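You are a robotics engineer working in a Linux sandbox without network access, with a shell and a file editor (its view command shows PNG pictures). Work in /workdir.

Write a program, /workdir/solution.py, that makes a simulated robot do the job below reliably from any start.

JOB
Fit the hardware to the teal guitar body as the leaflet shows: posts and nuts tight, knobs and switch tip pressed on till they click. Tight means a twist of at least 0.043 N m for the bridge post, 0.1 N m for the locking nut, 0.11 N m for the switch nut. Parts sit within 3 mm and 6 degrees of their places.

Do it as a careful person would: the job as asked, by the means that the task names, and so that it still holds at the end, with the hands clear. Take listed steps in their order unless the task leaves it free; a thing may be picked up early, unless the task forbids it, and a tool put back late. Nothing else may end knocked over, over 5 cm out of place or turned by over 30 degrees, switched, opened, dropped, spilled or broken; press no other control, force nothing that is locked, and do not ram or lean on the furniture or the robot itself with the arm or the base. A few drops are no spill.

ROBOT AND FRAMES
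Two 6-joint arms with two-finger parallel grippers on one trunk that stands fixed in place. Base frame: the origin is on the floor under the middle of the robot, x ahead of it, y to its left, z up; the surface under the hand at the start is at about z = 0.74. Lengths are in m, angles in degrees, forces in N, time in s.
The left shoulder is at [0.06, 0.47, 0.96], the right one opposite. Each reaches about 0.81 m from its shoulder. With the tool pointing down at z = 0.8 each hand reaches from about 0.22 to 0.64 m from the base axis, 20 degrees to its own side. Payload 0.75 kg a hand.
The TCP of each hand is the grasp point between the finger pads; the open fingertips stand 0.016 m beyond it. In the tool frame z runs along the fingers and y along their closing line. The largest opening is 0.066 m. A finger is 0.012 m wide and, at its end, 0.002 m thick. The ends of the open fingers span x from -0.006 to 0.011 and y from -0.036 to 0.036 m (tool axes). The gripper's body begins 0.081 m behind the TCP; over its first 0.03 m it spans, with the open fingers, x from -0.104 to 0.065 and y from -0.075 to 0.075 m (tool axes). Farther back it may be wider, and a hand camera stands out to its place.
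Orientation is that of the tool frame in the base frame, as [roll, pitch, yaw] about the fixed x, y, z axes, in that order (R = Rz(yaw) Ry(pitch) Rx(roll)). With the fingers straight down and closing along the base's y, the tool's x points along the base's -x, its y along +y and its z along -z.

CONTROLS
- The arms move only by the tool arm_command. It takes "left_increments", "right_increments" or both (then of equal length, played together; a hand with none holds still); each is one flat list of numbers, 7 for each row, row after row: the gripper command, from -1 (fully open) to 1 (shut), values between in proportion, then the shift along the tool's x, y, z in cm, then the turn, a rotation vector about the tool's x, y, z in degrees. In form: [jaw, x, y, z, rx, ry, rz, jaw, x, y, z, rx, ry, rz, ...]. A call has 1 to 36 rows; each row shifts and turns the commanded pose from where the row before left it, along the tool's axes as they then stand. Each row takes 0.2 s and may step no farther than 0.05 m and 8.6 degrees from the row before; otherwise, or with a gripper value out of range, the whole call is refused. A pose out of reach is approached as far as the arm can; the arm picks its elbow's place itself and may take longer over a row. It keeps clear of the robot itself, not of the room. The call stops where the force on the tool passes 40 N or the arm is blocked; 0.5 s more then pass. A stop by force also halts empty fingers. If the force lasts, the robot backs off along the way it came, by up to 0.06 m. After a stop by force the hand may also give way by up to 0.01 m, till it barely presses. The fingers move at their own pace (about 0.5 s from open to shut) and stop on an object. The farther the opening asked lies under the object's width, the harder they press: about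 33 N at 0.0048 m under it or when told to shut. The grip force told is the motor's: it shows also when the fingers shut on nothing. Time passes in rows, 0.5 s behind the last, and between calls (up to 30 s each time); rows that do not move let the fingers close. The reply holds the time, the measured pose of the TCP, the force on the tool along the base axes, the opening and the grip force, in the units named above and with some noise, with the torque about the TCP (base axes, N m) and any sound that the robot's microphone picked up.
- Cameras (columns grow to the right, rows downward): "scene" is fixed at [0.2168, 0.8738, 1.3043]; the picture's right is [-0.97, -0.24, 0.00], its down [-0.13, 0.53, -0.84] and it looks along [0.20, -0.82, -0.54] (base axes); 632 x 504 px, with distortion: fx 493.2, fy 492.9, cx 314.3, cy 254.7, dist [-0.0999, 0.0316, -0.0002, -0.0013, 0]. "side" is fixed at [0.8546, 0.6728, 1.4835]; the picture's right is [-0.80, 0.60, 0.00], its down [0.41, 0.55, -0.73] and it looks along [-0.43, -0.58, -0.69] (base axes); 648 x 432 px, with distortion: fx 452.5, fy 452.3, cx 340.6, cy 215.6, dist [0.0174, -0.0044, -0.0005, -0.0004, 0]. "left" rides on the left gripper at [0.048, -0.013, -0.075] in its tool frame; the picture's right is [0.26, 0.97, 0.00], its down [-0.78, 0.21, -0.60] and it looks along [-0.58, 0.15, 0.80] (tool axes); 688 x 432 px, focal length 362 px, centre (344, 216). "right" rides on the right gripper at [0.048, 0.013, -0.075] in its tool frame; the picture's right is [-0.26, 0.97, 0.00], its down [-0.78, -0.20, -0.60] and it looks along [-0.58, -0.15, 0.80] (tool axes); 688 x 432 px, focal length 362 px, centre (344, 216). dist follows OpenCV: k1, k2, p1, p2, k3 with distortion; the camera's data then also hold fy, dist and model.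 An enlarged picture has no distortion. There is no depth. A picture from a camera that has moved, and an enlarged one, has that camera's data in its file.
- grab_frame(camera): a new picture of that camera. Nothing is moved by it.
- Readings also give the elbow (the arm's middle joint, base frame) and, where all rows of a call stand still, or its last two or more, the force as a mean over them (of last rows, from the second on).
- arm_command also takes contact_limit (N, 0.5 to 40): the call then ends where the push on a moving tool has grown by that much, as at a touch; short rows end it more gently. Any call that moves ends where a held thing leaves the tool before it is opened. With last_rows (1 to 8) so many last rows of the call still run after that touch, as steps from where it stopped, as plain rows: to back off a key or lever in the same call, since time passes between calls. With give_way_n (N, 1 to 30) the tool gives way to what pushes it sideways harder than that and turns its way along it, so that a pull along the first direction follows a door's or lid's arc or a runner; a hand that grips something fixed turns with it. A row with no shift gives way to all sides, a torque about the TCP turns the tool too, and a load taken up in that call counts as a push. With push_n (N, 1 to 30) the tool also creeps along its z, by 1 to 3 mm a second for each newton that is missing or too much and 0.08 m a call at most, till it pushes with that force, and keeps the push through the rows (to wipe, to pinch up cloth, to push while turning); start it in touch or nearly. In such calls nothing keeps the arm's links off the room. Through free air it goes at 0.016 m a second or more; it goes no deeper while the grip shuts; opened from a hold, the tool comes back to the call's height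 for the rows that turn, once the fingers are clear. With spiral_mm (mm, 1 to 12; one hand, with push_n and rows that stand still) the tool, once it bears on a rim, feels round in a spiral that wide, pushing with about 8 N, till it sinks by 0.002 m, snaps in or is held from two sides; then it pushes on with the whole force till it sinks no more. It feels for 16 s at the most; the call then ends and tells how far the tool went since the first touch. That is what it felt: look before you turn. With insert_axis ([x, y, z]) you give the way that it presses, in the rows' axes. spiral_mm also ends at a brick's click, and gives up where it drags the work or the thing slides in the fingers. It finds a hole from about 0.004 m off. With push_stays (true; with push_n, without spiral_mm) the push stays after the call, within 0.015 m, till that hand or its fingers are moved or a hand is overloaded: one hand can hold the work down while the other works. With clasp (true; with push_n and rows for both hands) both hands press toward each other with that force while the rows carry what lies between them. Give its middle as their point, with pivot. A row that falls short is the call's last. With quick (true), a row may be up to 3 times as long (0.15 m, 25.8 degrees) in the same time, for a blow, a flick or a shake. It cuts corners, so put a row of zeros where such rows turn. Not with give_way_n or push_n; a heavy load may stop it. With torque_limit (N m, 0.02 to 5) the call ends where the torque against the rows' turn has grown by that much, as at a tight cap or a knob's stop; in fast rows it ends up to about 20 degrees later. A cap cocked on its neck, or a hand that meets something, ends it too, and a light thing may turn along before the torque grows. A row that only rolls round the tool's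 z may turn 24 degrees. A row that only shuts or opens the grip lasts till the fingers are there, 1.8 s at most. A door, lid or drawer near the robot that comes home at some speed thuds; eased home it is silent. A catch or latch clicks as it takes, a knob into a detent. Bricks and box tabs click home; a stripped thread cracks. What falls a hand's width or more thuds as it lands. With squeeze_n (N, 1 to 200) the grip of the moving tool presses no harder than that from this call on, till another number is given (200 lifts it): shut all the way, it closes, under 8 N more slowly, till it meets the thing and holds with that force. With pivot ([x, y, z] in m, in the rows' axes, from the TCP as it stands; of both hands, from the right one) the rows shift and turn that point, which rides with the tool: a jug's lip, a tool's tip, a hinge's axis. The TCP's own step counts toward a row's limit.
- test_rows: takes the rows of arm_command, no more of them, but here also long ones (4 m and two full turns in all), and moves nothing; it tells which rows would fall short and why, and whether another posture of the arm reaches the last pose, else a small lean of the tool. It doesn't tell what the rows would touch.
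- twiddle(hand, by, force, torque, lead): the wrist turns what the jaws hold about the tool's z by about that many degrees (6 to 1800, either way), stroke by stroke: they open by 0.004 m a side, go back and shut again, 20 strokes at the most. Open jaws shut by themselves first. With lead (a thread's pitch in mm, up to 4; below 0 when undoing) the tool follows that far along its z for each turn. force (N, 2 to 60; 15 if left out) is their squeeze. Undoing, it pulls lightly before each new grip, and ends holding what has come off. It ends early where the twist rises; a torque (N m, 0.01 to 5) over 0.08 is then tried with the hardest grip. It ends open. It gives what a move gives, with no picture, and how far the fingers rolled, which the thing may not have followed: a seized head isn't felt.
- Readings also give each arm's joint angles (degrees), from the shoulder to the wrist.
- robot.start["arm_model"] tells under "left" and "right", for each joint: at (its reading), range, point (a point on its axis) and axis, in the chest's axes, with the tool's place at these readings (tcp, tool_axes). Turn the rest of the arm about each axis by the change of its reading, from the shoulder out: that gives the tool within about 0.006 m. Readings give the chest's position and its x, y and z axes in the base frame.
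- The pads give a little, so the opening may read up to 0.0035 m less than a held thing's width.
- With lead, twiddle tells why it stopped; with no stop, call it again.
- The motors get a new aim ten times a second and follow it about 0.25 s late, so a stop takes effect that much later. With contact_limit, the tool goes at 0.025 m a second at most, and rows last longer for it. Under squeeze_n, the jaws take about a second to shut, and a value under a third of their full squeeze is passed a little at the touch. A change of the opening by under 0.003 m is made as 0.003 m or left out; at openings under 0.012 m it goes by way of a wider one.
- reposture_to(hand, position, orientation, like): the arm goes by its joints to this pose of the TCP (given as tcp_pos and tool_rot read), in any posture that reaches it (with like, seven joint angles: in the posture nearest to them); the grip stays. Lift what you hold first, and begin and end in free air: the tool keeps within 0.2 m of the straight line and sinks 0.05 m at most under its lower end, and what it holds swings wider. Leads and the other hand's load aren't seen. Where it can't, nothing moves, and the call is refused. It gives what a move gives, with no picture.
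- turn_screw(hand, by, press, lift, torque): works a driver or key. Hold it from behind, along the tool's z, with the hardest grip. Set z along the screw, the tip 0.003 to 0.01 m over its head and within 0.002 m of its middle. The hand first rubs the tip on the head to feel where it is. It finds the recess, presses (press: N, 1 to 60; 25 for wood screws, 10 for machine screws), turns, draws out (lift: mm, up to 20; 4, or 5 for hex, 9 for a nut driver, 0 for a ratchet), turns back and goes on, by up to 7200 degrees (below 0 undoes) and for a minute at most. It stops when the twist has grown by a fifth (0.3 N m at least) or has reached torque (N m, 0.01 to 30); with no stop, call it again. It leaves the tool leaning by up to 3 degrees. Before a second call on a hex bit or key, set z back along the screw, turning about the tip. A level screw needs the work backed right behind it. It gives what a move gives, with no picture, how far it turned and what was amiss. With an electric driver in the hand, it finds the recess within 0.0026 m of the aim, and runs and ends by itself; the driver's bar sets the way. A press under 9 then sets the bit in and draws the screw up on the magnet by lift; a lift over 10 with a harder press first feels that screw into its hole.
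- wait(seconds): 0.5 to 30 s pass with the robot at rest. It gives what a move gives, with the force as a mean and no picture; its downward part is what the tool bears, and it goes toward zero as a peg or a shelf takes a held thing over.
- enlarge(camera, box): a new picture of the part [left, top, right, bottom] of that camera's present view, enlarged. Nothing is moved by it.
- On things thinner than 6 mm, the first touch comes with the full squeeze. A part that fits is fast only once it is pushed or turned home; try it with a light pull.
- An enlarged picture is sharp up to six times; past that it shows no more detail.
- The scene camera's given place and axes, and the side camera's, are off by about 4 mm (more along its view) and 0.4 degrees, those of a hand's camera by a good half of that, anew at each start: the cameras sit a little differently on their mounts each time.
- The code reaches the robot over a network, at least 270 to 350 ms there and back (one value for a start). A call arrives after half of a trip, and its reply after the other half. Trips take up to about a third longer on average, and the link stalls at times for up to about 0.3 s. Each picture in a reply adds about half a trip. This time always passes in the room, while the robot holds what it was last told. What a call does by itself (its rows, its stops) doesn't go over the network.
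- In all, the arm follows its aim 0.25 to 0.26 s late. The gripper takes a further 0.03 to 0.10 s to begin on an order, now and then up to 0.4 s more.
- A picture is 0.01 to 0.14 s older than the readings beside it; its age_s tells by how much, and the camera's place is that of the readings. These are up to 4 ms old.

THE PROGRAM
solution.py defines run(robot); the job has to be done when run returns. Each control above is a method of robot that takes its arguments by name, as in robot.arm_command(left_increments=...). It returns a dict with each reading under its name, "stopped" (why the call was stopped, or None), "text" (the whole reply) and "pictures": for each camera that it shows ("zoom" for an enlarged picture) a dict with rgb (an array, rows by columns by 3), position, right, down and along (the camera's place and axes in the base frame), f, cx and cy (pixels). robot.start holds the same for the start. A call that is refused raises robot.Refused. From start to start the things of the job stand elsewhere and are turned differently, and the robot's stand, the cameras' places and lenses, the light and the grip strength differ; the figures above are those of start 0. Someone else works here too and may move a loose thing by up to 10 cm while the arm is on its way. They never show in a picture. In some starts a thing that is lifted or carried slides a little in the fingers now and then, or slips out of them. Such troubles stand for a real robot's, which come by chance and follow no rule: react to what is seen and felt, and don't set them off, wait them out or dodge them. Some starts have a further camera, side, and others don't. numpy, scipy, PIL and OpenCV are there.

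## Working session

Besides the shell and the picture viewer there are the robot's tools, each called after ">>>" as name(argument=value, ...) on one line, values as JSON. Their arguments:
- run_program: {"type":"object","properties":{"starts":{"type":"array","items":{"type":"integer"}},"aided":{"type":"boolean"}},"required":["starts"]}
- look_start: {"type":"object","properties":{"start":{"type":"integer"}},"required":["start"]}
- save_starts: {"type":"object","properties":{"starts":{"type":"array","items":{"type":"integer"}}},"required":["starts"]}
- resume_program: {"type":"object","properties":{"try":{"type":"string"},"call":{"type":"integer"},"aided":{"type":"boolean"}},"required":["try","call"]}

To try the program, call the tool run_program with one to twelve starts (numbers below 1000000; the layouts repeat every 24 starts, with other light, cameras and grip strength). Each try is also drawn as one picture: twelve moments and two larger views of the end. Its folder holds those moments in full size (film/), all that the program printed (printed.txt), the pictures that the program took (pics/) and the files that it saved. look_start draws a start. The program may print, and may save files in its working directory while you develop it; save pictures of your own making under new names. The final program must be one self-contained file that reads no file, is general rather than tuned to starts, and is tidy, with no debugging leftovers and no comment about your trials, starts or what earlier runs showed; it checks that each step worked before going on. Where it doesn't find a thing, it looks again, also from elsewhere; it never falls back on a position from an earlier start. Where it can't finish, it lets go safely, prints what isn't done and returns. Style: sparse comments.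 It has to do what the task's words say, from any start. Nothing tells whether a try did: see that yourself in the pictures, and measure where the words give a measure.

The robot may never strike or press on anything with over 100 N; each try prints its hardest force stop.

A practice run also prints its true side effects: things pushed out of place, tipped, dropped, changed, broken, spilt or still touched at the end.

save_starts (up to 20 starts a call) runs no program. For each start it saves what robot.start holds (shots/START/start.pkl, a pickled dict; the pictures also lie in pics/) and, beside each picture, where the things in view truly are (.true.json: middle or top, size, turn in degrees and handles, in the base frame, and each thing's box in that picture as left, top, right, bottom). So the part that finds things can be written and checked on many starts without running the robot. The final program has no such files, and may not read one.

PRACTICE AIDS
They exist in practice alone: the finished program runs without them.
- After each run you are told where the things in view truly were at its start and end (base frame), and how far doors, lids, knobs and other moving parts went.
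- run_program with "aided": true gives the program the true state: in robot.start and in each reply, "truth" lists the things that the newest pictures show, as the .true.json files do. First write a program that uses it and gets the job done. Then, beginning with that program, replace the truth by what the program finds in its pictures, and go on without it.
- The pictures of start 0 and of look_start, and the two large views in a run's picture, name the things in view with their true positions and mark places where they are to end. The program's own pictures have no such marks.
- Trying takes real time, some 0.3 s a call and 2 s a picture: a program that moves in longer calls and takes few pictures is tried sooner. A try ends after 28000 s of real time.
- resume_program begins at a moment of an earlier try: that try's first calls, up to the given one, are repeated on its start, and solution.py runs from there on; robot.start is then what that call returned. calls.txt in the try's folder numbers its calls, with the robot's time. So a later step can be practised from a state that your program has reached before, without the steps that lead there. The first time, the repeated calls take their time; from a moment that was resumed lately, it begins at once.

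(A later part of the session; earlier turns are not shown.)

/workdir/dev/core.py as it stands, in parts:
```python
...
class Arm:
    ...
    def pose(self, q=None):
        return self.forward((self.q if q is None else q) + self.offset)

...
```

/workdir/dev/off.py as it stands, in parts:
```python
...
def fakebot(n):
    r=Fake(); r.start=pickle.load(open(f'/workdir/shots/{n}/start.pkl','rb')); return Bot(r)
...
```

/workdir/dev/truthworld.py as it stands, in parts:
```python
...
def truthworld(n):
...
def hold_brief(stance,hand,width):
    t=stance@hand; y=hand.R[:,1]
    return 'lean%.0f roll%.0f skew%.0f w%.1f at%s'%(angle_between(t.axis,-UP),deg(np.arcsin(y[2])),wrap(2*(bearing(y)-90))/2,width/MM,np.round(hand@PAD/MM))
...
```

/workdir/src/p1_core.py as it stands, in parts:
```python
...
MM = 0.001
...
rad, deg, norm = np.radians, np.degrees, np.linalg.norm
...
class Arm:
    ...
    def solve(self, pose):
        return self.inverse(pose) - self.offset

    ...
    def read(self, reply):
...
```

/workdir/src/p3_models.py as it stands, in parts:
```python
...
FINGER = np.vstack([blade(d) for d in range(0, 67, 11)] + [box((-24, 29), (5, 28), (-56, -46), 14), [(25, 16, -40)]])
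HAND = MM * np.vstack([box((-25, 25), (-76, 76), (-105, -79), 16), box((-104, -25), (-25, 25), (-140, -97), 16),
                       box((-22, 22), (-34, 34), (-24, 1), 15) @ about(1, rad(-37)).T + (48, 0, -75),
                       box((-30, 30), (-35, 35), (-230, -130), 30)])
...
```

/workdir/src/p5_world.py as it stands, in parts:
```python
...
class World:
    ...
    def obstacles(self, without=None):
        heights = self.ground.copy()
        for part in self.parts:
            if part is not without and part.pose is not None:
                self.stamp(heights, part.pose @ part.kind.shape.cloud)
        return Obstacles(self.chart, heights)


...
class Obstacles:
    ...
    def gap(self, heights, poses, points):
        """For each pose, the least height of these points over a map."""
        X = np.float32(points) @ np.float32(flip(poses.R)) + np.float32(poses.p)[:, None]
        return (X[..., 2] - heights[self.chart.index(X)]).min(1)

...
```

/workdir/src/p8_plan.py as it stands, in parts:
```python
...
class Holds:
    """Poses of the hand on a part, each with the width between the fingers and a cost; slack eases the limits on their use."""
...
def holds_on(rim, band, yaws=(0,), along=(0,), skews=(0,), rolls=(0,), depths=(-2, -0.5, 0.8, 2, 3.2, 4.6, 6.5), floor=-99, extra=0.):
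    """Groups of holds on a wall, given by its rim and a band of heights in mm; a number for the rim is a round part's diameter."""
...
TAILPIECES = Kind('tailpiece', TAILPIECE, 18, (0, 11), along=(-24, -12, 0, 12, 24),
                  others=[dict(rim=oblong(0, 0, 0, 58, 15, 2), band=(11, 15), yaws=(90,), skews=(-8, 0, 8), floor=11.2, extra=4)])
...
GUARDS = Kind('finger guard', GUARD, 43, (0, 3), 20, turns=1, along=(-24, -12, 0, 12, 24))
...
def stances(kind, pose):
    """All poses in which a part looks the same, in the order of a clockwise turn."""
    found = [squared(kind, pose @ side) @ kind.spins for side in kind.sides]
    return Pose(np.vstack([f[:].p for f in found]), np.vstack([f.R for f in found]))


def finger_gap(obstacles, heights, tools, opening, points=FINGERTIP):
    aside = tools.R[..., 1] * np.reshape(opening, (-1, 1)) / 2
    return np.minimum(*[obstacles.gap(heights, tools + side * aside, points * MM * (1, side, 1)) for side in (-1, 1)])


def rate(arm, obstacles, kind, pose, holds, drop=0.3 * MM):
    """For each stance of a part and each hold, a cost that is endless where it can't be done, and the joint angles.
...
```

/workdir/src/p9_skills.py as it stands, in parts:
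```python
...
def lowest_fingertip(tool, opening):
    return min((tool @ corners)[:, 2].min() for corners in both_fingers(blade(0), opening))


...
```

View /workdir/pics/t.png

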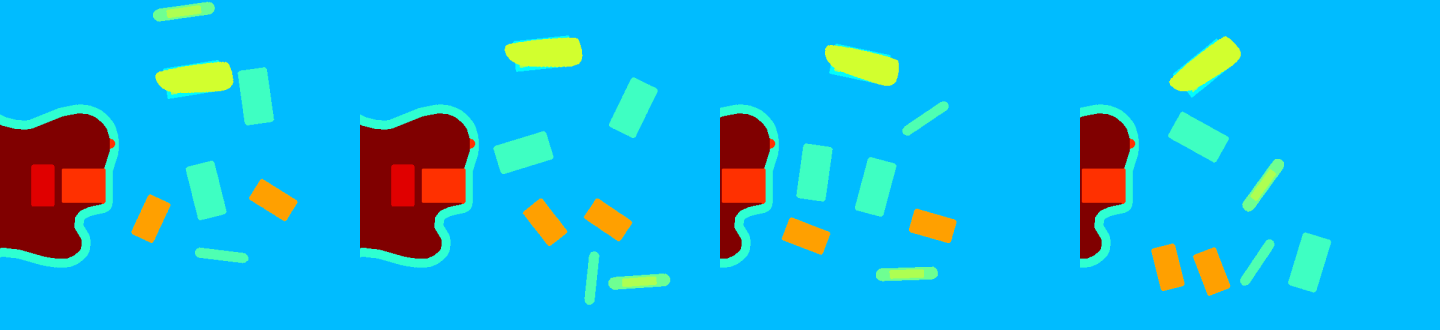

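```bash
cd /workdir && export OMP_NUM_THREADS=1 && cat > /tmp/t3.py <<'E'
__name__='x'
exec(open('/workdir/dev/truthworld.py').read())
print(fakebot(0).robot.start['arm_model']['right']['range'])
for n,kind in ((20,TAILPIECES),(18,GUARDS)):
    w=truthworld(n); part=[p for p in w.parts if p.kind is kind][0]; arm=w.bot.right
    ob=w.obstacles(part); depths=np.arange(-4,9,1.)
    holds=Holds(*holds_on(*kind.wall,(-33,-25,-17,-9,0,9,17,25,33),(-18,-12,-6,0,6,12,18),depths,-13),*[g for o in kind.others for g in holds_on(depths=depths,**o)])
    tools=stances(kind,part.pose)[:,None]@holds.hands; q=arm.solve(tools)
    cost=rate(arm,ob,kind,part.pose,holds,MM)[0]+holds.costs
    print(n,kind.name,len(holds.costs),np.isfinite(cost).sum())
    for k in np.argsort(cost.ravel())[:14]:
        i=np.unravel_index(k,cost.shape); t=tools[i][None]; op=holds.widths[i[1]]
        if np.isfinite(cost[i]): print('  %.1f'%cost[i],hold_brief(stances(kind,part.pose)[i[0]],holds.hands[i[1]],op),'tips %.1f hand %.1f %.1f low %.1f'%(finger_gap(ob,ob.close,t,op)[0]/MM,ob.gap(ob.wide,t,HAND)[0]/MM,finger_gap(ob,ob.wide,t,op+.005,FINGER[8:])[0]/MM,(lowest_fingertip(t[0],op)-part.pose.p[2])/MM),deg(q[i]).round())
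E
python /tmp/t3.py; ls shots/20/pics
```

```text
[[-175.0, 175.0], [-104.0, 70.0], [0.0, 0.0], [2.0, 178.0], [-175.0, 175.0], [-105.0, 126.0], [-175.0, 175.0]]
20 tailpiece 49781 1
  5.9 lean45 roll0 skew-90 w58.0 at[-0. -2. 15.] tips 11.6 hand 9.2 24.2 low 11.6 [ 4. 65. 49.  7. 21. -9.]
18 finger guard 37547 301
  3.3 lean38 roll6 skew-33 w56.7 at[-0.  4. -1.] tips 2.4 hand 26.5 11.6 low -7.6 [-4. 66. 45. 40. 55. 91.]
  3.4 lean38 roll-6 skew-33 w54.6 at[-1.  3. -1.] tips 2.5 hand 32.7 13.7 low -7.5 [ -4.  66.  44.  40.  55. -88.]
  3.4 lean45 roll-6 skew-33 w55.7 at[-1.  4. -1.] tips 2.4 hand 20.4 11.3 low -7.6 [ -6.  66.  47.  51.  55. -98.]
  3.4 lean38 roll-6 skew-33 w55.7 at[-1.  4. -2.] tips 1.7 hand 32.0 13.0 low -8.3 [ -4.  66.  44.  40.  56. -88.]
  3.4 lean45 roll6 skew33 w59.9 at[ 1.  2. -1.] tips 2.8 hand 20.9 12.1 low -7.4 [ 18.  65.  49. -51.  54.  98.]
  3.4 lean38 roll6 skew-33 w56.7 at[-1.  4. -2.] tips 1.7 hand 25.8 10.8 low -8.3 [-4. 66. 44. 40. 55. 91.]
  3.4 lean31 roll-6 skew33 w59.9 at[ 2.  2. -3.] tips 1.6 hand 43.6 13.4 low -8.6 [  14.   66.   41.  -29.   57. -101.]
  3.4 lean31 roll6 skew33 w60.1 at[ 3.  2. -4.] tips 2.1 hand 42.7 14.3 low -9.5 [ 13.  66.  40. -29.  58.  78.]
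  3.4 lean31 roll6 skew33 w60.1 at[ 2.  1. -3.] tips 2.9 hand 43.5 15.1 low -8.7 [ 13.  66.  41. -29.  58.  78.]
  3.4 lean45 roll-6 skew-33 w55.7 at[-1.  4. -2.] tips 1.7 hand 19.7 10.6 low -8.3 [ -6.  66.  47.  51.  55. -97.]
  3.4 lean38 roll-6 skew33 w59.9 at[ 1.  2. -1.] tips 3.8 hand 10.0 12.3 low -7.2 [ 16.  65.  46. -41.  54. -91.]
  3.5 lean45 roll6 skew-33 w57.7 at[-0.  5. -1.] tips 2.3 hand 6.7 8.9 low -7.7 [-6. 67. 47. 51. 55. 82.]
  3.5 lean38 roll6 skew33 w58.9 at[ 1.  1. -1.] tips 4.8 hand 33.3 14.5 low -7.1 [ 16.  65.  46. -40.  55.  88.]
  3.5 lean31 roll-6 skew33 w59.9 at[ 1.  2. -2.] tips 3.2 hand 44.5 14.2 low -7.7 [  14.   66.   42.  -30.   57. -101.]
000_left.json
000_left.png
000_left.true.json
000_right.json
000_right.png
000_right.true.json
000_scene.json
000_scene.png
000_scene.true.json
000_side.json
000_side.png
000_side.true.json
```

```bash
cd /workdir; wc -l src/p*.py; ls dev states runs | head -100; cat src/p1_core.py
```

```text
   420 src/p1_core.py
   242 src/p2_vision.py
   101 src/p3_models.py
   161 src/p4_calibrate.py
   200 src/p5_world.py
   137 src/p6_motion.py
   228 src/p7_find.py
   243 src/p8_plan.py
   360 src/p9_skills.py
   152 src/pA_job.py
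  2244 total
dev:
ba.py
base0.py
build.sh
core.py
crude.py
devrun.py
dry.py
e1.py
e2.py
e3.py
e4.py
fiterr.py
kin.py
l.py
lg.sh
mk.py
mont.py
off.py
ortho.py
ov.py
plantest.py
shape.py
state.py
sub.py
tr.py
truthworld.py
x1.py
x2.py
x3.py
x4.py

runs:
003_start18
004_start18
005_start20
006_start18
007_start18
007_start2
007_start4
008_start18
009_start18
010_start18
011_start18
012_start18
013_start0
013_start1
013_start13
013_start15
013_start17
013_start18
013_start21
013_start23
013_start4
013_start5
013_start8
013_start9
014_start18
014_start4
015_start4
016_start4
017_start4
018_start4
019_start4
020_start4
021_start18
021_start4
022_start10
022_start11
022_start12
022_start14
022_start16
022_start19
022_start2
022_start20
022_start22
022_start3
022_start6
022_start7
023_start16
023_start18
023_start4
023_start7
023_start9
024_start16
024_start18
024_start4
024_start7
024_start9
025_start16
025_start18
025_start4
025_start7
025_start9
026_start16
026_start4
026_start7
026_start9
027_start16
027_start9
"""Fits the hardware to the teal guitar body in the order of the leaflet."""
import itertools

import cv2
import numpy as np
from scipy.sparse import coo_matrix
from scipy.sparse.csgraph import connected_components
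from scipy.spatial.distance import cdist
from scipy.spatial.transform import Rotation

MM = 0.001
UP = np.array([0., 0., 1.])
JOINTS = [0, 1, 3, 4, 5, 6]
WIDE = 0.066
BENCH = 0.74
rad, deg, norm = np.radians, np.degrees, np.linalg.norm


class Trouble(Exception):
    """A step did not work and may be tried again."""


def require(condition, complaint):
    if not condition:
        raise Trouble(complaint)


# ---------------------------------------------------------------- geometry

def unit(v):
    v = np.asarray(v, float)
    return v / np.maximum(norm(v, axis=-1, keepdims=True), 1e-12)


def turn(v):
    return Rotation.from_rotvec(v).as_matrix()


def rotvec(R):
    return Rotation.from_matrix(R).as_rotvec()


def about(k, angle):
    c, s = np.cos(angle), np.sin(angle)
    i, j = (k + 1) % 3, (k + 2) % 3
    R = np.zeros(np.shape(angle) + (3, 3))
    R[..., k, k], R[..., i, i], R[..., j, j], R[..., j, i], R[..., i, j] = 1, c, c, s, -s
    return R


def flip(R):
    return np.swapaxes(R, -1, -2)


def apply(R, v):
    return (R @ np.asarray(v, float)[..., None])[..., 0]


def square(M):
    U, _, V = np.linalg.svd(M)
    return U @ V


def heading(a):
    return about(2, rad(a))[..., 0]


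def bearing(v):
    return deg(np.arctan2(v[..., 1], v[..., 0]))


def wrap(a):
    return (a + 180) % 360 - 180


def angle_between(a, b):
    return deg(np.arccos(np.clip(np.sum(unit(a) * unit(b), -1), -1, 1)))


def hand_axes(yaw=0., lean=0., roll=0.):
    """Fingers down and swung forward by lean, the camera looking toward the bearing yaw."""
    return about(2, rad(yaw)) @ about(0, rad(roll)) @ about(1, rad(180 - np.asarray(lean, float)))


class Pose:
    def __init__(self, p=(0, 0, 0), R=np.eye(3)):
        self.p, self.R = np.array(p, float), np.array(R, float)

    def __matmul__(self, other):
        if isinstance(other, Pose):
            return Pose(self.p + apply(self.R, other.p), self.R @ other.R)
        return self.p + apply(self.R, other)

    def __add__(self, shift):
        return Pose(self.p + shift, self.R)

    def __getitem__(self, i):
        shape = np.broadcast_shapes(self.p.shape[:-1], self.R.shape[:-2])
        return Pose(np.broadcast_to(self.p, shape + (3,))[i], np.broadcast_to(self.R, shape + (3, 3))[i])

    @property
    def inv(self):
        return Pose(-apply(flip(self.R), self.p), flip(self.R))

    @property
    def axis(self):
        return self.R[..., 2]

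    def turned(self, R, point):
        return Pose(point + apply(R, self.p - point), R @ self.R)


# ---------------------------------------------------------------- pictures

def gradients(rgb):
    gx, gy = (cv2.Sobel(rgb, cv2.CV_32F, *d, scale=1 / 8) for d in ((1, 0), (0, 1)))
    return np.dstack([cv2.transform(a * b, np.full((1, 3), 1 / 3)) for a, b in ((gx, gx), (gx, gy), (gy, gy))])


class Picture:
    copies = {}

    def __init__(self, rgb, f, centre, pose):
        self.rgb, self.f, self.c, self.pose = rgb, f, np.array(centre, float), pose
        self.fingers, self.levels = [], {}

    def project(self, X):
        c = (np.asarray(X) - self.pose.p) @ self.pose.R
        return c[..., :2] / np.maximum(c[..., 2:], 1e-4) * self.f + self.c

    def ray(self, uv):
        uv = (np.asarray(uv, float) - self.c) / self.f
        return np.concatenate([uv, np.ones_like(uv[..., :1])], -1) @ self.pose.R.T

    def on_level(self, uv, z):
        d = self.ray(uv)
        return self.pose.p + d * (z - self.pose.p[2]) / np.minimum(d[..., 2:], -1e-3)

    def grain(self, X):
        """Size of a pixel at X."""
        return max((X - self.pose.p) @ self.pose.axis, 0.02) / self.f

    def free(self):
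        """Mask of what the fingers leave in view."""
        if 'free' not in self.levels:
            mask = np.zeros(self.rgb.shape[:2], np.uint8)
            mask[2:-2, 2:-2] = 1
            for corners in self.fingers:
                uv = np.clip(corners[:, :2] / np.maximum(corners[:, 2:], 5 * MM) * self.f + self.c, -3e4, 3e4)
                cv2.fillConvexPoly(mask, cv2.convexHull(uv.astype(np.int32)), 0)
            self.levels['free'] = mask
        return self.levels['free']

    def sees(self, X):
        uv = np.round(self.project(X)).astype(int)
        h, w = self.rgb.shape[:2]
        return self.free()[np.clip(uv[..., 1], 0, h - 1), np.clip(uv[..., 0], 0, w - 1)] > 0

    def shrunk(self, factor):
        """A smaller copy that carries its colour gradients; the latest copies are kept."""
        key = self, max(0, int(round(2 * np.log2(factor))))
        small = self.copies.pop(key, None)
        if small is None:
            s = 2 ** (-key[1] / 2)
            whole = max(1, int(0.5 / s))
            rows, columns = np.array(self.rgb.shape[:2]) // whole
            coarse = cv2.resize(self.rgb[:rows * whole, :columns * whole].astype(np.float32), (columns, rows), interpolation=cv2.INTER_AREA)
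            blurred, shift = cv2.GaussianBlur(coarse, (0, 0), 0.8 / s / whole), s * (whole - 1) / 2
            frame, size = np.array([[s * whole, 0, shift], [0, s * whole, shift]]), (int(self.rgb.shape[1] * s), int(self.rgb.shape[0] * s))
            small = Picture(cv2.warpAffine(blurred, frame, size, borderMode=cv2.BORDER_REPLICATE), self.f * s, self.c * s, None)
            small.fingers, small.tensor = self.fingers, gradients(small.rgb)
            while sum(p.rgb.size for p in self.copies.values()) > 3e6 or len(self.copies) > 60:
                del self.copies[next(iter(self.copies))]
        small.pose, self.copies[key] = self.pose, small
        return small


# ---------------------------------------------------------------- arms

class Arm:
    LOW = rad([-120, -60, 22, -140, 12, -169])
    HIGH = rad([120, 70.5, 150, 140, 122, 169])
    STIFFNESS = np.array([245, 245, 245, 120, 140, 10])

    def __init__(self, bot, side):
        self.bot, self.side, self.sign = bot, side, 1 if side == 'right' else -1
        start = bot.robot.start
        model = start['arm_model'][side]
        points, q = np.array(model['point']), rad(model['at'])[JOINTS]
        self.shoulder = points[1] + start['chest position']
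        upper = points[3] - points[1]
        self.links = norm(upper), norm(points[5] - points[3]), norm(model['tcp'] - points[5])
        self.crank = np.arctan2(upper @ heading(deg(self.sign * q[0])), upper[2]) - q[1]
        tool = Pose(np.add(model['tcp'], start['chest position']), square(np.array(model['tool_axes']).T))
        self.lens = tool.inv @ camera_pose(start['pictures'][side])
        self.offset, self.mount = np.zeros(6), np.zeros(6)
        self.jaw, self.held = -1., None
        self.read(start)
        self.aim, self.bias = self.q.copy(), np.zeros((2, 6))

    def skeleton(self, q):
        swing = about(2, self.sign * q[..., 0])
        elbow = self.shoulder + self.links[0] * (swing @ about(1, q[..., 1] + self.crank))[..., 2]
        R = swing @ about(1, q[..., 1] + q[..., 2])
        wrist = elbow + self.links[1] * R[..., 2]
        R = R @ about(2, self.sign * q[..., 3]) @ about(1, q[..., 4]) @ about(2, self.sign * q[..., 5])
        return elbow, wrist, Pose(wrist + self.links[2] * R[..., 2], R)

    def forward(self, q):
        return self.skeleton(np.asarray(q))[2]

    def inverse(self, pose):
        a, b, c = self.links
        w = pose.p - c * pose.axis - self.shoulder
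        swing, d = np.arctan2(w[..., 1], w[..., 0]), norm(w, axis=-1)
        bend = np.arccos(np.clip((d * d - a * a - b * b) / (2 * a * b), -1, 1))
        lift = np.arccos(w[..., 2] / d) - np.arctan2(b * np.sin(bend), a + b * np.cos(bend))
        M = flip(about(2, swing) @ about(1, lift + bend)) @ pose.R
        return np.stack([self.sign * swing, lift - self.crank, bend + self.crank,
                         self.sign * np.arctan2(M[..., 1, 2], M[..., 0, 2]), np.arccos(np.clip(M[..., 2, 2], -1, 1)),
                         self.sign * np.arctan2(M[..., 2, 1], -M[..., 2, 0])], -1)

    def tool(self, q=None):
        """Where the tool truly is at these readings."""
        return self.forward((self.q if q is None else q) + self.offset)

    def solve(self, pose):
        return self.inverse(pose) - self.offset

    def reach(self, pose):
        """Like solve, but leans the tool about its fingertips by as much as keeps the elbow bent."""
        a, b, c = self.links
        for _ in range(3):
            wrist = pose.p - c * pose.axis - self.shoulder
            hinge = np.cross(pose.axis, unit(wrist))
            excess = norm(wrist, axis=-1, keepdims=True) - norm([a + b * np.cos(rad(26) - self.crank), b * np.sin(rad(26) - self.crank)])
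            pose = pose.turned(turn(unit(hinge) * np.clip(excess / (c + PAD[2]), 0, 0.1)), pose @ PAD)
        return np.clip(self.solve(pose), self.LOW - rad(4), self.HIGH - rad(1))

    def room(self, q):
        """Degrees to the nearest joint limit, or about so many to where the wrist would meet the trunk."""
        reach = self.links[0] * np.sin(q[..., 1:2] + self.crank) + self.links[1] * np.sin(q[..., 1:2] + q[..., 2:3])
        wrist = self.shoulder + reach * heading(deg(self.sign * q[..., 0]))
        return np.minimum(deg(np.minimum(q - self.LOW, self.HIGH - q).min(-1)), 500 * (norm(wrist[..., :2], axis=-1) - 0.18))

    def eye(self):
        return Pose(self.lens.p + self.mount[:3], turn(self.mount[3:]) @ self.lens.R)

    def jacobian(self, q):
        here, there = self.forward(q), self.forward(q + 1e-5 * np.eye(6))
        return np.c_[there.p - here.p, rotvec(there.R @ here.R.T)].T / 1e-5

    def leverage(self, q, point):
        """How each joint moves a point of the tool."""
        J = self.jacobian(q + self.offset)
        return J[:3] + np.cross(J[3:].T, self.tool(q).R @ point).T

    def read(self, reply):
        s = self.side
        q = rad(reply[s + '_joint angles'])[JOINTS]
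        pose = self.forward(q)
        seen = Rotation.from_euler('xyz', reply[s + '_tool_rot'], degrees=True).as_matrix()
        weight = np.array([8, 8, 8, 1, 1, 1.])
        miss = np.r_[reply[s + '_tcp_pos'] - pose.p, rotvec(seen @ pose.R.T)]
        A = np.vstack([self.jacobian(q) * weight[:, None], np.eye(6)])
        self.q = q + np.linalg.lstsq(A, np.r_[miss * weight, np.zeros(6)], rcond=None)[0]
        self.opening, self.squeeze = reply[s + '_opening'], reply[s + '_grip_force']
        self.force = np.array(reply.get(s + '_mean force', reply[s + '_contact_force']))
        self.torque = np.array(reply[s + '_torque'])

    def rows(self, path):
        """Tool increments along a list of joint aims; a number in the list sets the jaw's opening."""
        rows = []
        for q in path:
            if np.ndim(q) == 0:
                self.jaw = float(np.clip(1 - 2 * q / WIDE, -1, 1))
                continue
            n = 1
            while True:
                poses = self.forward(np.linspace(self.aim, q, n + 1))
                steps = poses[:-1].inv @ poses[1:]
                if norm(steps.p, axis=1).max() < 0.049 and deg(norm(rotvec(steps.R), axis=1)).max() < 8.5:
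                    break
                n += 1
            rows += np.c_[np.full(n, self.jaw), steps.p * 100, deg(rotvec(steps.R))].tolist()
            self.aim = np.array(q)
        return rows

    def play(self, path, **options):
        rows = self.rows(path)
        for i in range(0, len(rows), 36):
            reply = self.bot.call('arm_command', **{self.side + '_increments': np.ravel(rows[i:i + 36]).tolist()}, **options)
            if reply['stopped'] or self.side + ' hand out of reach' in reply['text']:
                self.jaw = rows[i:i + 36][-1][0]
                self.reset()
                break
        return reply

    def relax(self):
        """Takes the aim back, so that it just holds the arm where it is."""
        self.play([self.q + self.lags(self.q).mean(0)])

    def reset(self):
        """Like relax, by an absolute pose: the robot's aim drifts away from the sum of many increments."""
        self.bias = 0 * self.bias
        self.aim = self.q + self.lags(self.q).mean(0)
        pose = self.forward(self.aim)
        try:
            self.bot.call('reposture_to', hand=self.side, position=pose.p.tolist(), like=np.insert(deg(self.aim), 2, 0).tolist(),
                          orientation=Rotation.from_matrix(pose.R).as_euler('xyz', degrees=True).tolist())
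        except self.bot.robot.Refused as refusal:
            print(refusal)

    def lags(self, q):
        """How far each joint's aim must lead to turn it down and to turn it up, for sag and friction."""
        reach = norm((self.skeleton(q)[1] - self.shoulder)[:2])
        sag = rad([0, -0.32 - 1.9 * reach, -0.55, 0, -0.12, 0])
        friction = rad([0.25, 0.42 + 0.85 * reach, 0.42, 0.14, 0.1, 0.33])
        return np.array([sag - friction, sag + friction]) + self.bias

    def strain(self):
        """How far the aim lies beyond the tool, more than sag and friction account for."""
        lead = self.aim - self.q
        return self.jacobian(self.q)[:3] @ (lead - np.clip(lead, *self.lags(self.q)))

    def learn(self, before, gain):
        moved = np.array([self.q - before < -rad(0.08), self.q - before > rad(0.08)])
        miss = np.clip(self.aim - self.q - self.lags(self.q), -rad(0.5), rad(0.5)) * moved
        self.bias = self.bias + gain * (0.6 * miss + 0.4 * miss.sum(0))

    def move(self, goals, gain=0., rest=1, push=0.):
        """Goes through joint goals, aiming ahead of each and pushing straight down by push; a number among them sets the jaw's opening."""
        path, before, last, lead = [], self.q, self.q, self.aim - self.q
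        for goal in goals:
            if np.ndim(goal):
                down, up = self.lags(goal)
                lead = np.where(abs(goal - last) < rad(0.03), np.clip(lead, down, up), np.where(goal > last, up, down))
                before, last, goal = last, goal, goal + lead - (push and push * self.leverage(goal, PAD)[2] / self.STIFFNESS)
            path.append(goal)
        reply = self.play(path + path[-1:] * rest)
        if not reply['stopped']:
            self.learn(self.q - (last - before) * 3, gain)
        return reply

    def nudge(self, point, shift, way, gain=0.5, give=1.5 * MM):
        """Shifts a point of the tool without turning the aim, which keeps the robot's own solver steady.

        The three big joints are aimed through their dead bands; along way the point may miss by about give."""
        J = self.jacobian(self.aim)
        follow = np.vstack([np.eye(3), -np.linalg.solve(J[3:, 3:], J[3:, :3])])
        J = self.leverage(self.q, point)
        weight = (np.eye(3) - np.outer(way, way)) / (0.3 * MM) + np.outer(way, way) / give
        down, up = self.lags(self.q)[:, :3]
        lead = np.clip((self.aim - self.q)[:3], down, up)
        steps, best = np.arange(-60, 61) / 60 * (rad(2.2) + 4 * norm(shift)), np.zeros(3)
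        for joints in ([0], [1, 2], [0], [1, 2]):
            aims = np.tile(best, (len(steps) ** len(joints), 1))
            aims[:, joints] = np.stack(np.meshgrid(*[steps] * len(joints)), -1).reshape(-1, len(joints))
            dq = aims @ follow.T
            dq[:, :3] = lead + aims - np.clip(lead + aims, down, up)
            doubt = (aims - dq[:, :3]) / (up - down) * (0.3 + 1.2 * (dq[:, :3] != 0))
            best = aims[(np.sum(((dq @ J.T - shift) @ weight) ** 2, 1) + np.sum(doubt ** 2 * (0.5, 4, 1.5), 1)).argmin()]
        if best.any():
            before, aim = self.q, self.inverse(Pose(self.forward(self.aim + follow @ best).p, self.forward(self.aim).R))
            require(not self.play(np.linspace(self.aim, aim, 3 + int(norm(shift) / (3 * MM)))[1:])['stopped'], 'the hand was stopped')
            self.learn(before, gain)

    def grip(self, opening, **options):
        return self.play([opening, self.aim], **options)

    def look(self, at=None, half=0., at_load=False):
        """A picture from the hand camera, enlarged to half a height of half round the point at."""
        if at is None:
            data = self.bot.call('grab_frame', camera=self.side)['pictures'][self.side]
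        else:
            c = (self.tool() @ self.eye()).inv @ at
            c[2] = max(c[2], 0.03)
            h = np.clip(half * 362 / c[2], 36, 215)
            w = h * 688 / 432
            u, v = np.clip(344 + 362 * c[0] / c[2], w, 688 - w), np.clip(216 + 362 * c[1] / c[2], h, 432 - h)
            box = [float(x) for x in (u - w, v - h, u + w, v + h)]
            data = self.bot.call('enlarge', camera=self.side, box=box)['pictures']['zoom']
        self.q = self.inverse(camera_pose(data) @ self.lens.inv)
        picture = Picture(data['rgb'], data['f'], (data['cx'] - 0.5, data['cy'] - 0.5), None)
        picture.arm, picture.q, picture.opening, picture.fingers = self, self.q.copy(), self.opening, self.masks(not at_load)
        return self.place_picture(picture)

    def place_picture(self, picture):
        picture.tool = self.tool(picture.q)
        picture.pose = picture.tool @ self.eye()
        return picture

    def masks(self, load=True):
        """Corners of what stands in the camera's view, in its frame."""
        return [self.eye().inv @ corners for corners in finger_hulls(self.opening) + self.load() * load]

    def load(self):
        return [self.held.grip @ self.held.kind.shape.corners] if self.held else []


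def camera_pose(data):
    return Pose(data['position'], square(np.array([data['right'], data['down'], data['along']]).T))


class Bot:
    def __init__(self, robot):
        self.robot, self.calls, self.clicks = robot, 0, 0
        self.left, self.right = self.arms = Arm(self, 'left'), Arm(self, 'right')

    def call(self, name, **arguments):
        reply = getattr(self.robot, name)(**arguments)
        self.calls += 1
        self.clicks += any(sound in reply.get('text', '').partition('heard')[2] for sound in ('snap', 'click'))
        if 'clock' in reply:
            for arm in self.arms:
                arm.read(reply)
        return reply

    def nearer(self, X):
        return min(self.arms, key=lambda arm: norm(X - arm.shoulder))
```

```bash
cd /workdir; cat src/p8_plan.py
```

```text
# ---------------------------------------------------------------- parts and holds

SPIN = 15
PITCH = MM
LEANS = np.arange(-180, 180, 7.5)


def pad_margin(X):
    """How far points in the tool's frame lie inside the outline of the finger pads."""
    depth = PAD[2] - X[..., 2]
    return np.minimum(depth, np.minimum(X[..., 0] + 1.8 * MM + 0.355 * depth, 8.3 * MM + 0.19 * depth - X[..., 0]))


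class Holds:
    """Poses of the hand on a part, each with the width between the fingers and a cost; slack eases the limits on their use."""

    def __init__(self, *groups, slack=0):
        hands, widths, costs = zip(*groups)
        self.slack = slack
        self.hands = Pose(np.vstack([h.p for h in hands]), np.vstack([h.R for h in hands]))
        self.widths, self.costs = np.hstack(widths), np.hstack(costs)


def holds_on(rim, band, yaws=(0,), along=(0,), skews=(0,), rolls=(0,), depths=(-2, -0.5, 0.8, 2, 3.2, 4.6, 6.5), floor=-99, extra=0.):
    """Groups of holds on a wall, given by its rim and a band of heights in mm; a number for the rim is a round part's diameter."""
    low, high = np.array(band) * MM
    if np.ndim(rim):
        (rim, tangents), leans, acrosses, breadth = resample(rim * MM, 2 * MM), LEANS[abs(LEANS) < 50], (3.3,), 9
        normals = np.cross(tangents, UP)
    else:
        normals, leans, acrosses, breadth = np.array([(0, 1., 0), (0, -1, 0)]), LEANS, (0.5, 3.3, 6), 1
        rim = normals * rim / 2 * MM
    wall, normals = np.vstack([level(rim, z) for z in np.linspace(low, high, 7)]), np.tile(normals, (7, 1))
    lean, roll, across, depth = np.array(list(itertools.product(leans, rolls, acrosses, depths)), float).T
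    for yaw, skew, x in itertools.product(yaws, skews, along):
        R = hand_axes(yaw + skew, lean, roll)
        hands = Pose(heading(yaw) * x * MM + UP * (low + high) / 2 - apply(R, np.c_[across * MM, 0 * lean, PAD[2] - depth * MM]), R)
        X, facing = (wall - hands.p[:, None]) @ R, R[:, :, 1] @ normals.T
        inside = [np.where(side * facing > 0.5, pad_margin(X), -1) for side in (1, -1)]
        right, left = (np.where(i > 0, side * X[..., 1], -1).max(1) for i, side in zip(inside, (1, -1)))
        hands, width = hands + R[:, :, 1] * (right - left)[:, None] / 2, right + left
        margin = np.minimum(inside[0].max(1), inside[1].max(1))
        cover = np.clip(np.array(inside) / MM, 0, 1).sum((0, 2)) / (14 * breadth) * min((high - low) / (6 * MM), 1.5)
        cost = np.clip(1 - margin / (4 * MM), 0, 1) + 0.4 * np.clip(1 - cover, 0, 1) + abs(across - 3.3) / 25 + depth / 100
        cost += abs(x) / 60 + abs(skew) / 25 + abs(roll) / 12 + extra
        tips = (hands @ PAD)[:, 2] - abs(R[:, 2, 0]) * 5 * MM - abs(R[:, 2, 1]) * (width / 2 + 3 * MM)
        good = (margin > 1.4 * MM) & (width < WIDE - 5.5 * MM) & (tips > floor * MM)
        yield hands[good], width[good], cost[good]


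class Kind:
    """A kind of part, held across its width by a band of its height, both in mm."""

    def __init__(self, name, shape, width, band, squeeze=30, rests=(0,), turns=2, reversible=False, along=(0,), others=()):
        self.name, self.shape, self.width, self.squeeze, self.rests, self.turns = name, shape, width * MM, squeeze, rests, turns
        self.round = isinstance(shape, Turned)
        self.spins = Pose(R=about(2, -rad(np.arange(0, 360, SPIN if self.round else 360 / turns))))
        self.sides = [Pose()] + [Pose(UP * shape.height, about(1, np.pi))] * reversible
        self.wall, self.others = (width if self.round else shape.curves[0], band, (0, 180) if turns == 1 else (0,), along), others
        self.holds = Holds(*holds_on(*self.wall))

    def awkward_holds(self):
        """Slanting holds and holds on other walls, for a flat part that lies crosswise at the edge of reach."""
        depths = np.arange(-2, 9, 1.)
        slanting = holds_on(*self.wall, (-25, -17, -9, 0, 9, 17, 25), (-18, -12, -6, 0, 6, 12, 18), depths, -7.3)
        return Holds(*slanting, *[group for other in self.others for group in holds_on(depths=depths, **other)])


POSTS = Kind('bridge post', POST, 15.8, (8, 12), rests=(56, 90, 125))
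SPACERS = Kind('spacer', SPACER, 14, (0, 8), 25, (0, 90), reversible=True)
NUTS = Kind('locking nut', NUT, 15.8, (0, 8.8), 40, (0, 90, 180))
KNOBS = Kind('knob', KNOB, 24.8, (0, 10.4), rests=(0, 90, 180))
TIPS = Kind('switch tip', TIP, 9.4, (0, 13), rests=(0, 90, 180))
WASHERS = Kind('switch washer', WASHER, 34, (0, 1.8), 12, reversible=True)
SWITCH_NUTS = Kind('switch nut', SWITCH_NUT, 19, (0, 6), 40, (0, 90), reversible=True)
TAILPIECES = Kind('tailpiece', TAILPIECE, 18, (0, 11), along=(-24, -12, 0, 12, 24),
                  others=[dict(rim=oblong(0, 0, 0, 58, 15, 2), band=(11, 15), yaws=(90,), skews=(-8, 0, 8), floor=11.2, extra=4)])
BRIDGES = Kind('bridge', BRIDGE, 13.7, (0, 9), along=(-20, -10, 0, 10, 20))
PICKUPS = Kind('pickup', PICKUP, 38, (14, 25), along=(-12, 0, 12))
RINGS = Kind('pickup ring', RING, 46, (0, 8), along=(-24, -12, 0, 12, 24),
             others=[dict(rim=oblong(39.9, 0, 0, 9.2, 46, 0.5), band=(0, 8), yaws=(90, 270), along=(-3,), skews=(-9, 0, 9))])
GUARDS = Kind('finger guard', GUARD, 43, (0, 3), 20, turns=1, along=(-24, -12, 0, 12, 24))


class Part:
    """pose is where it lies, if known; grip is its pose in the tool's frame, and pinch its point between the pads."""

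    def __init__(self, kind, pose=None):
        self.kind, self.pose, self.last, self.stopover = kind, pose, None, None
        self.grip, self.pinch, self.width, self.askew = None, None, kind.width, False
        self.fitted, self.just_seen, self.turned, self.moved = False, False, None, 0

    def middle(self, pose=None):
        return (pose or self.pose) @ (UP * self.kind.shape.height / 2)

    def lose(self):
        self.last, self.pose, self.turned = self.pose, None, None

    def hold(self):
        return Holds((self.grip.inv[None], self.width, 9), slack=4)


class Place:
    """Where a part goes, with marks of (shape, pose) to aim by.

    Above that, in mm, it meets its guide at entry, is free of it at clear, and has to be pressed or screwed from start."""

    def __init__(self, pose, entry=0., marks=(), finish=None, start=0., twist=0., clear=0., cost=0.):
        self.pose, self.marks, self.finish, self.twist, self.cost = pose, marks, finish, twist, cost
        self.entry, self.start, self.clear = entry * MM, start * MM, max(entry, clear) * MM


def squared(kind, pose):
    """The same pose of a round part, spun so that its y axis is level."""
    if not kind.round:
        return pose
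    return Pose(pose.p, about(2, rad(bearing(pose.axis))) @ about(1, rad(angle_between(pose.axis, UP))))


def stances(kind, pose):
    """All poses in which a part looks the same, in the order of a clockwise turn."""
    found = [squared(kind, pose @ side) @ kind.spins for side in kind.sides]
    return Pose(np.vstack([f[:].p for f in found]), np.vstack([f.R for f in found]))


def finger_gap(obstacles, heights, tools, opening, points=FINGERTIP):
    aside = tools.R[..., 1] * np.reshape(opening, (-1, 1)) / 2
    return np.minimum(*[obstacles.gap(heights, tools + side * aside, points * MM * (1, side, 1)) for side in (-1, 1)])


def rate(arm, obstacles, kind, pose, holds, drop=0.3 * MM):
    """For each stance of a part and each hold, a cost that is endless where it can't be done, and the joint angles.

    The fingertips may keep the hand up by drop."""
    tools = stances(kind, pose)[:, None] @ holds.hands
    q, lean, slant = arm.solve(tools), angle_between(tools.axis, -UP), deg(np.arcsin(np.clip(abs(tools.R[..., 2, 1]), 0, 1)))
    room, cost, slack = arm.room(q), np.full(lean.shape, np.inf), holds.slack
    able = np.min([room - 3, deg(q[..., 2]) - 32, 54 - lean, 32 - slant, 100 - deg(abs(q[..., 3]))], 0) > -slack
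    for i in np.array_split(np.argwhere(able), 1 + able.sum() // 500) if able.any() else ():
        i = tuple(i.T)
        tips = np.minimum(*[finger_gap(obstacles, obstacles.close, tools[i], holds.widths[i[1]] + more) for more in (0, 5 * MM)])
        if tips.max() <= -drop:
            continue
        i, tips = tuple(k[tips > -drop] for k in i), tips[tips > -drop]
        opening = holds.widths[i[1]] + 5 * MM
        hand = np.minimum(obstacles.gap(obstacles.wide, tools[i], HAND), finger_gap(obstacles, obstacles.wide, tools[i], opening, FINGER[8:]))
        snug = finger_gap(obstacles, obstacles.near, tools[i], opening + 2 * MM) < 0.5 * MM
        cost[i] = np.where(hand > (3 - slack / 2) * MM, 0.4 * snug + np.clip(1 - tips / (2 * MM), 0, 2) ** 2 + 0.5 * np.clip(1 - hand / 0.012, 0, 1), np.inf)
    strain = np.clip(1.25 - room / 12, 0, 1) + 2.5 * np.clip(1 - (deg(q[..., 2]) - 32) / 25, 0, 1) ** 2 + np.clip(1 - deg(q[..., 4]) / 35, 0, 1)
    return cost + 0.5 * strain + 0.4 * (lean / 50) ** 2 + slant / 60 + 0.03 * q[..., 5] ** 2, q


def arcs(cost, q):
    """How many degrees a held round part can be turned clockwise from each stance."""
    cost, q = cost.reshape(-1, 360 // SPIN, cost.shape[-1]), q.reshape(-1, 360 // SPIN, *q.shape[1:])
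    link = np.isfinite(cost + np.roll(cost, -1, 1)) & (abs(q - np.roll(q, -1, 1)).max(-1) < rad(35))
    return SPIN * np.cumprod([np.roll(link, -k, 1) for k in range(20)], 0).sum(0).reshape(-1, cost.shape[-1])


def rate_place(arm, obstacles, kind, place, holds):
    """Like rate, with the cost of what has to be done at the place."""
    pose = place.pose + UP * (place.start if place.finish == 'screw' else 0.6 * MM)
    cost, q = rate(arm, obstacles, kind, pose, holds, (0.3 if place.finish else 2) * MM + holds.slack * 0.3 * MM)
    lean = angle_between((stances(kind, place.pose)[:, None] @ holds.hands).axis, -UP)
    if place.finish == 'screw':
        arc = arcs(cost, q)
        cost = np.where(arc >= 75, 0.3 * cost + 100 / np.maximum(arc, 1), np.inf)
    return cost + (lean / (33 if place.finish else 60)) ** 2 * (place.entry > 0) + place.cost


def free_spots(world, obstacles, shape, pose, spare):
    """Points of the bench and the body with flat room for a shape in this attitude."""
    chart = Chart(0, 4 * MM)
    outline = np.round(footprint(shape, Pose(R=pose.R) + pose.p * (1, 1, 0))[:, ::-1] / chart.cell).astype(np.int32) + 25
    room = cv2.dilate(cv2.fillConvexPoly(np.zeros((51, 51), np.uint8), outline, 1), disc(spare / chart.cell))
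    high, low = cv2.dilate(obstacles.near[::4, ::4], room), cv2.erode(world.floor[::4, ::4], room)
    cells = np.argwhere((high - low < MM) & (low > world.table - MM))
    return np.c_[chart.point(cells)[:, :2], low[tuple(cells.T)]]


def stagings(world, obstacles, part, X, tilts, rng):
    """Places where a part can be set down to be taken anew: within easy reach near X, and between the arms."""
    kind, places = part.kind, []
    for tilt in tilts:
        ways = [(yaw, 0.024) for yaw in range(0, 360, 45)] if tilt else [(0, spare) for spare in (0.016, 0.01, 0.004)]
        for yaw, spare in ways if kind.round else [(yaw, 0.008) for yaw in np.arange(0, 360 / kind.turns, 22.5)]:
            pose = lying(kind.shape, tilt, yaw) if kind.round else Pose(R=about(2, rad(yaw)))
            spots = free_spots(world, obstacles, kind.shape, pose, spare)
            far = np.array([norm((spots - arm.shoulder)[:, :2], axis=1) for arm in world.bot.arms])
            luck = 0.03 * norm(spots[:, :2] - rng.uniform((0.3, -0.3), (0.6, 0.3)), axis=1) / 0.1
            for badness in (abs(far.min(0) - 0.43) + 0.5 * norm(spots - X, axis=1), far.max(0)) if len(spots) else ():
                places.append(Place(pose + spots[(badness + luck).argmin()], cost=0.3 * bool(tilt) + 0.001 / spare))
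    return places


def cheapest_way(world, part, here, seat, holds, first, rng):
    """For each arm and hold, at the cost first, the cheapest next place and the cost of all the way from there to the seat."""
    kind, obstacles = part.kind, world.obstacles(part)
    sockets = [Place(pose + UP * 2 * MM, 8, [(SOCKET, pose)]) for pose in (world.mat @ Pose(np.array(at) * MM) for at in SOCKETS)
               if kind is POSTS and all(p is part or p.pose is None or norm((p.middle() - pose.p)[:2]) > 0.02 for p in world.parts)]
    places, puts = [], []
    for hops, tilts in enumerate((None, [t for t in kind.rests if t < 60], [t for t in kind.rests if t == 90])):
        more = stagings(world, obstacles, part, here.p, tilts, rng) + sockets * (hops == 1) if hops else [seat]
        places += more
        puts += [[rate_place(arm, obstacles, kind, place, holds).min(0) for arm in world.bot.arms] for place in more]
        values = np.r_[0, np.full(len(places) - 1, np.inf)]
        for _ in range(3):
            onward = (np.array(puts) + values[:, None, None]).min(0)
            values[1:] = 1 + (np.array(puts)[1:] + holds.costs + onward).min((1, 2), initial=np.inf)
        totals = np.array(puts) + values[:, None, None] + first
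        if totals.min() < 2.2 + 2.3 * hops:
            break
    return np.array(places)[totals.argmin(0)], totals.min(0)


def plan_take(world, part, seat, rng, daring):
    """The best way to take a part up: an arm, the part's stance, the hand's pose on it and the width there."""
    kind, obstacles, arms = part.kind, world.obstacles(part), world.bot.arms
    for awkward in (False,) if kind.round else (False, True):
        holds = kind.awkward_holds() if awkward else kind.holds
        takes = np.array([rate(arm, obstacles, kind, part.pose, holds, MM)[0][:len(kind.spins.R)] for arm in arms])
        totals = takes.min(1) + holds.costs + daring * rng.random(len(holds.costs))
        places = np.full(totals.shape, seat)
        if not awkward and np.isfinite(totals).any():
            places, totals = cheapest_way(world, part, part.pose, seat, holds, totals, rng)
        if np.isfinite(totals).any():
            a, g = np.unravel_index(totals.argmin(), totals.shape)
            part.stopover = None if places[a, g] is seat else places[a, g]
            return arms[a], stances(kind, part.pose)[takes[a, :, g].argmin()], holds.hands[g], holds.widths[g]


def plan_place(world, arm, seat, rng):
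    """Where the held part is to go next."""
    part, usual = arm.held, arm.held.kind.holds
    if np.isfinite(rate_place(arm, world.obstacles(), part.kind, part.stopover or seat, part.hold())).any():
        return part.stopover or seat
    holds = Holds(*[(h.hands, h.widths, h.costs) for h in (part.hold(), usual)])
    first = np.where(np.outer([other is arm for other in world.bot.arms], np.arange(len(holds.costs)) == 0), 0, np.inf)
    places, totals = cheapest_way(world, part, arm.tool() @ part.grip, seat, holds, first, rng)
    if np.isfinite(totals).any():
        return places.flat[totals.argmin()]
```

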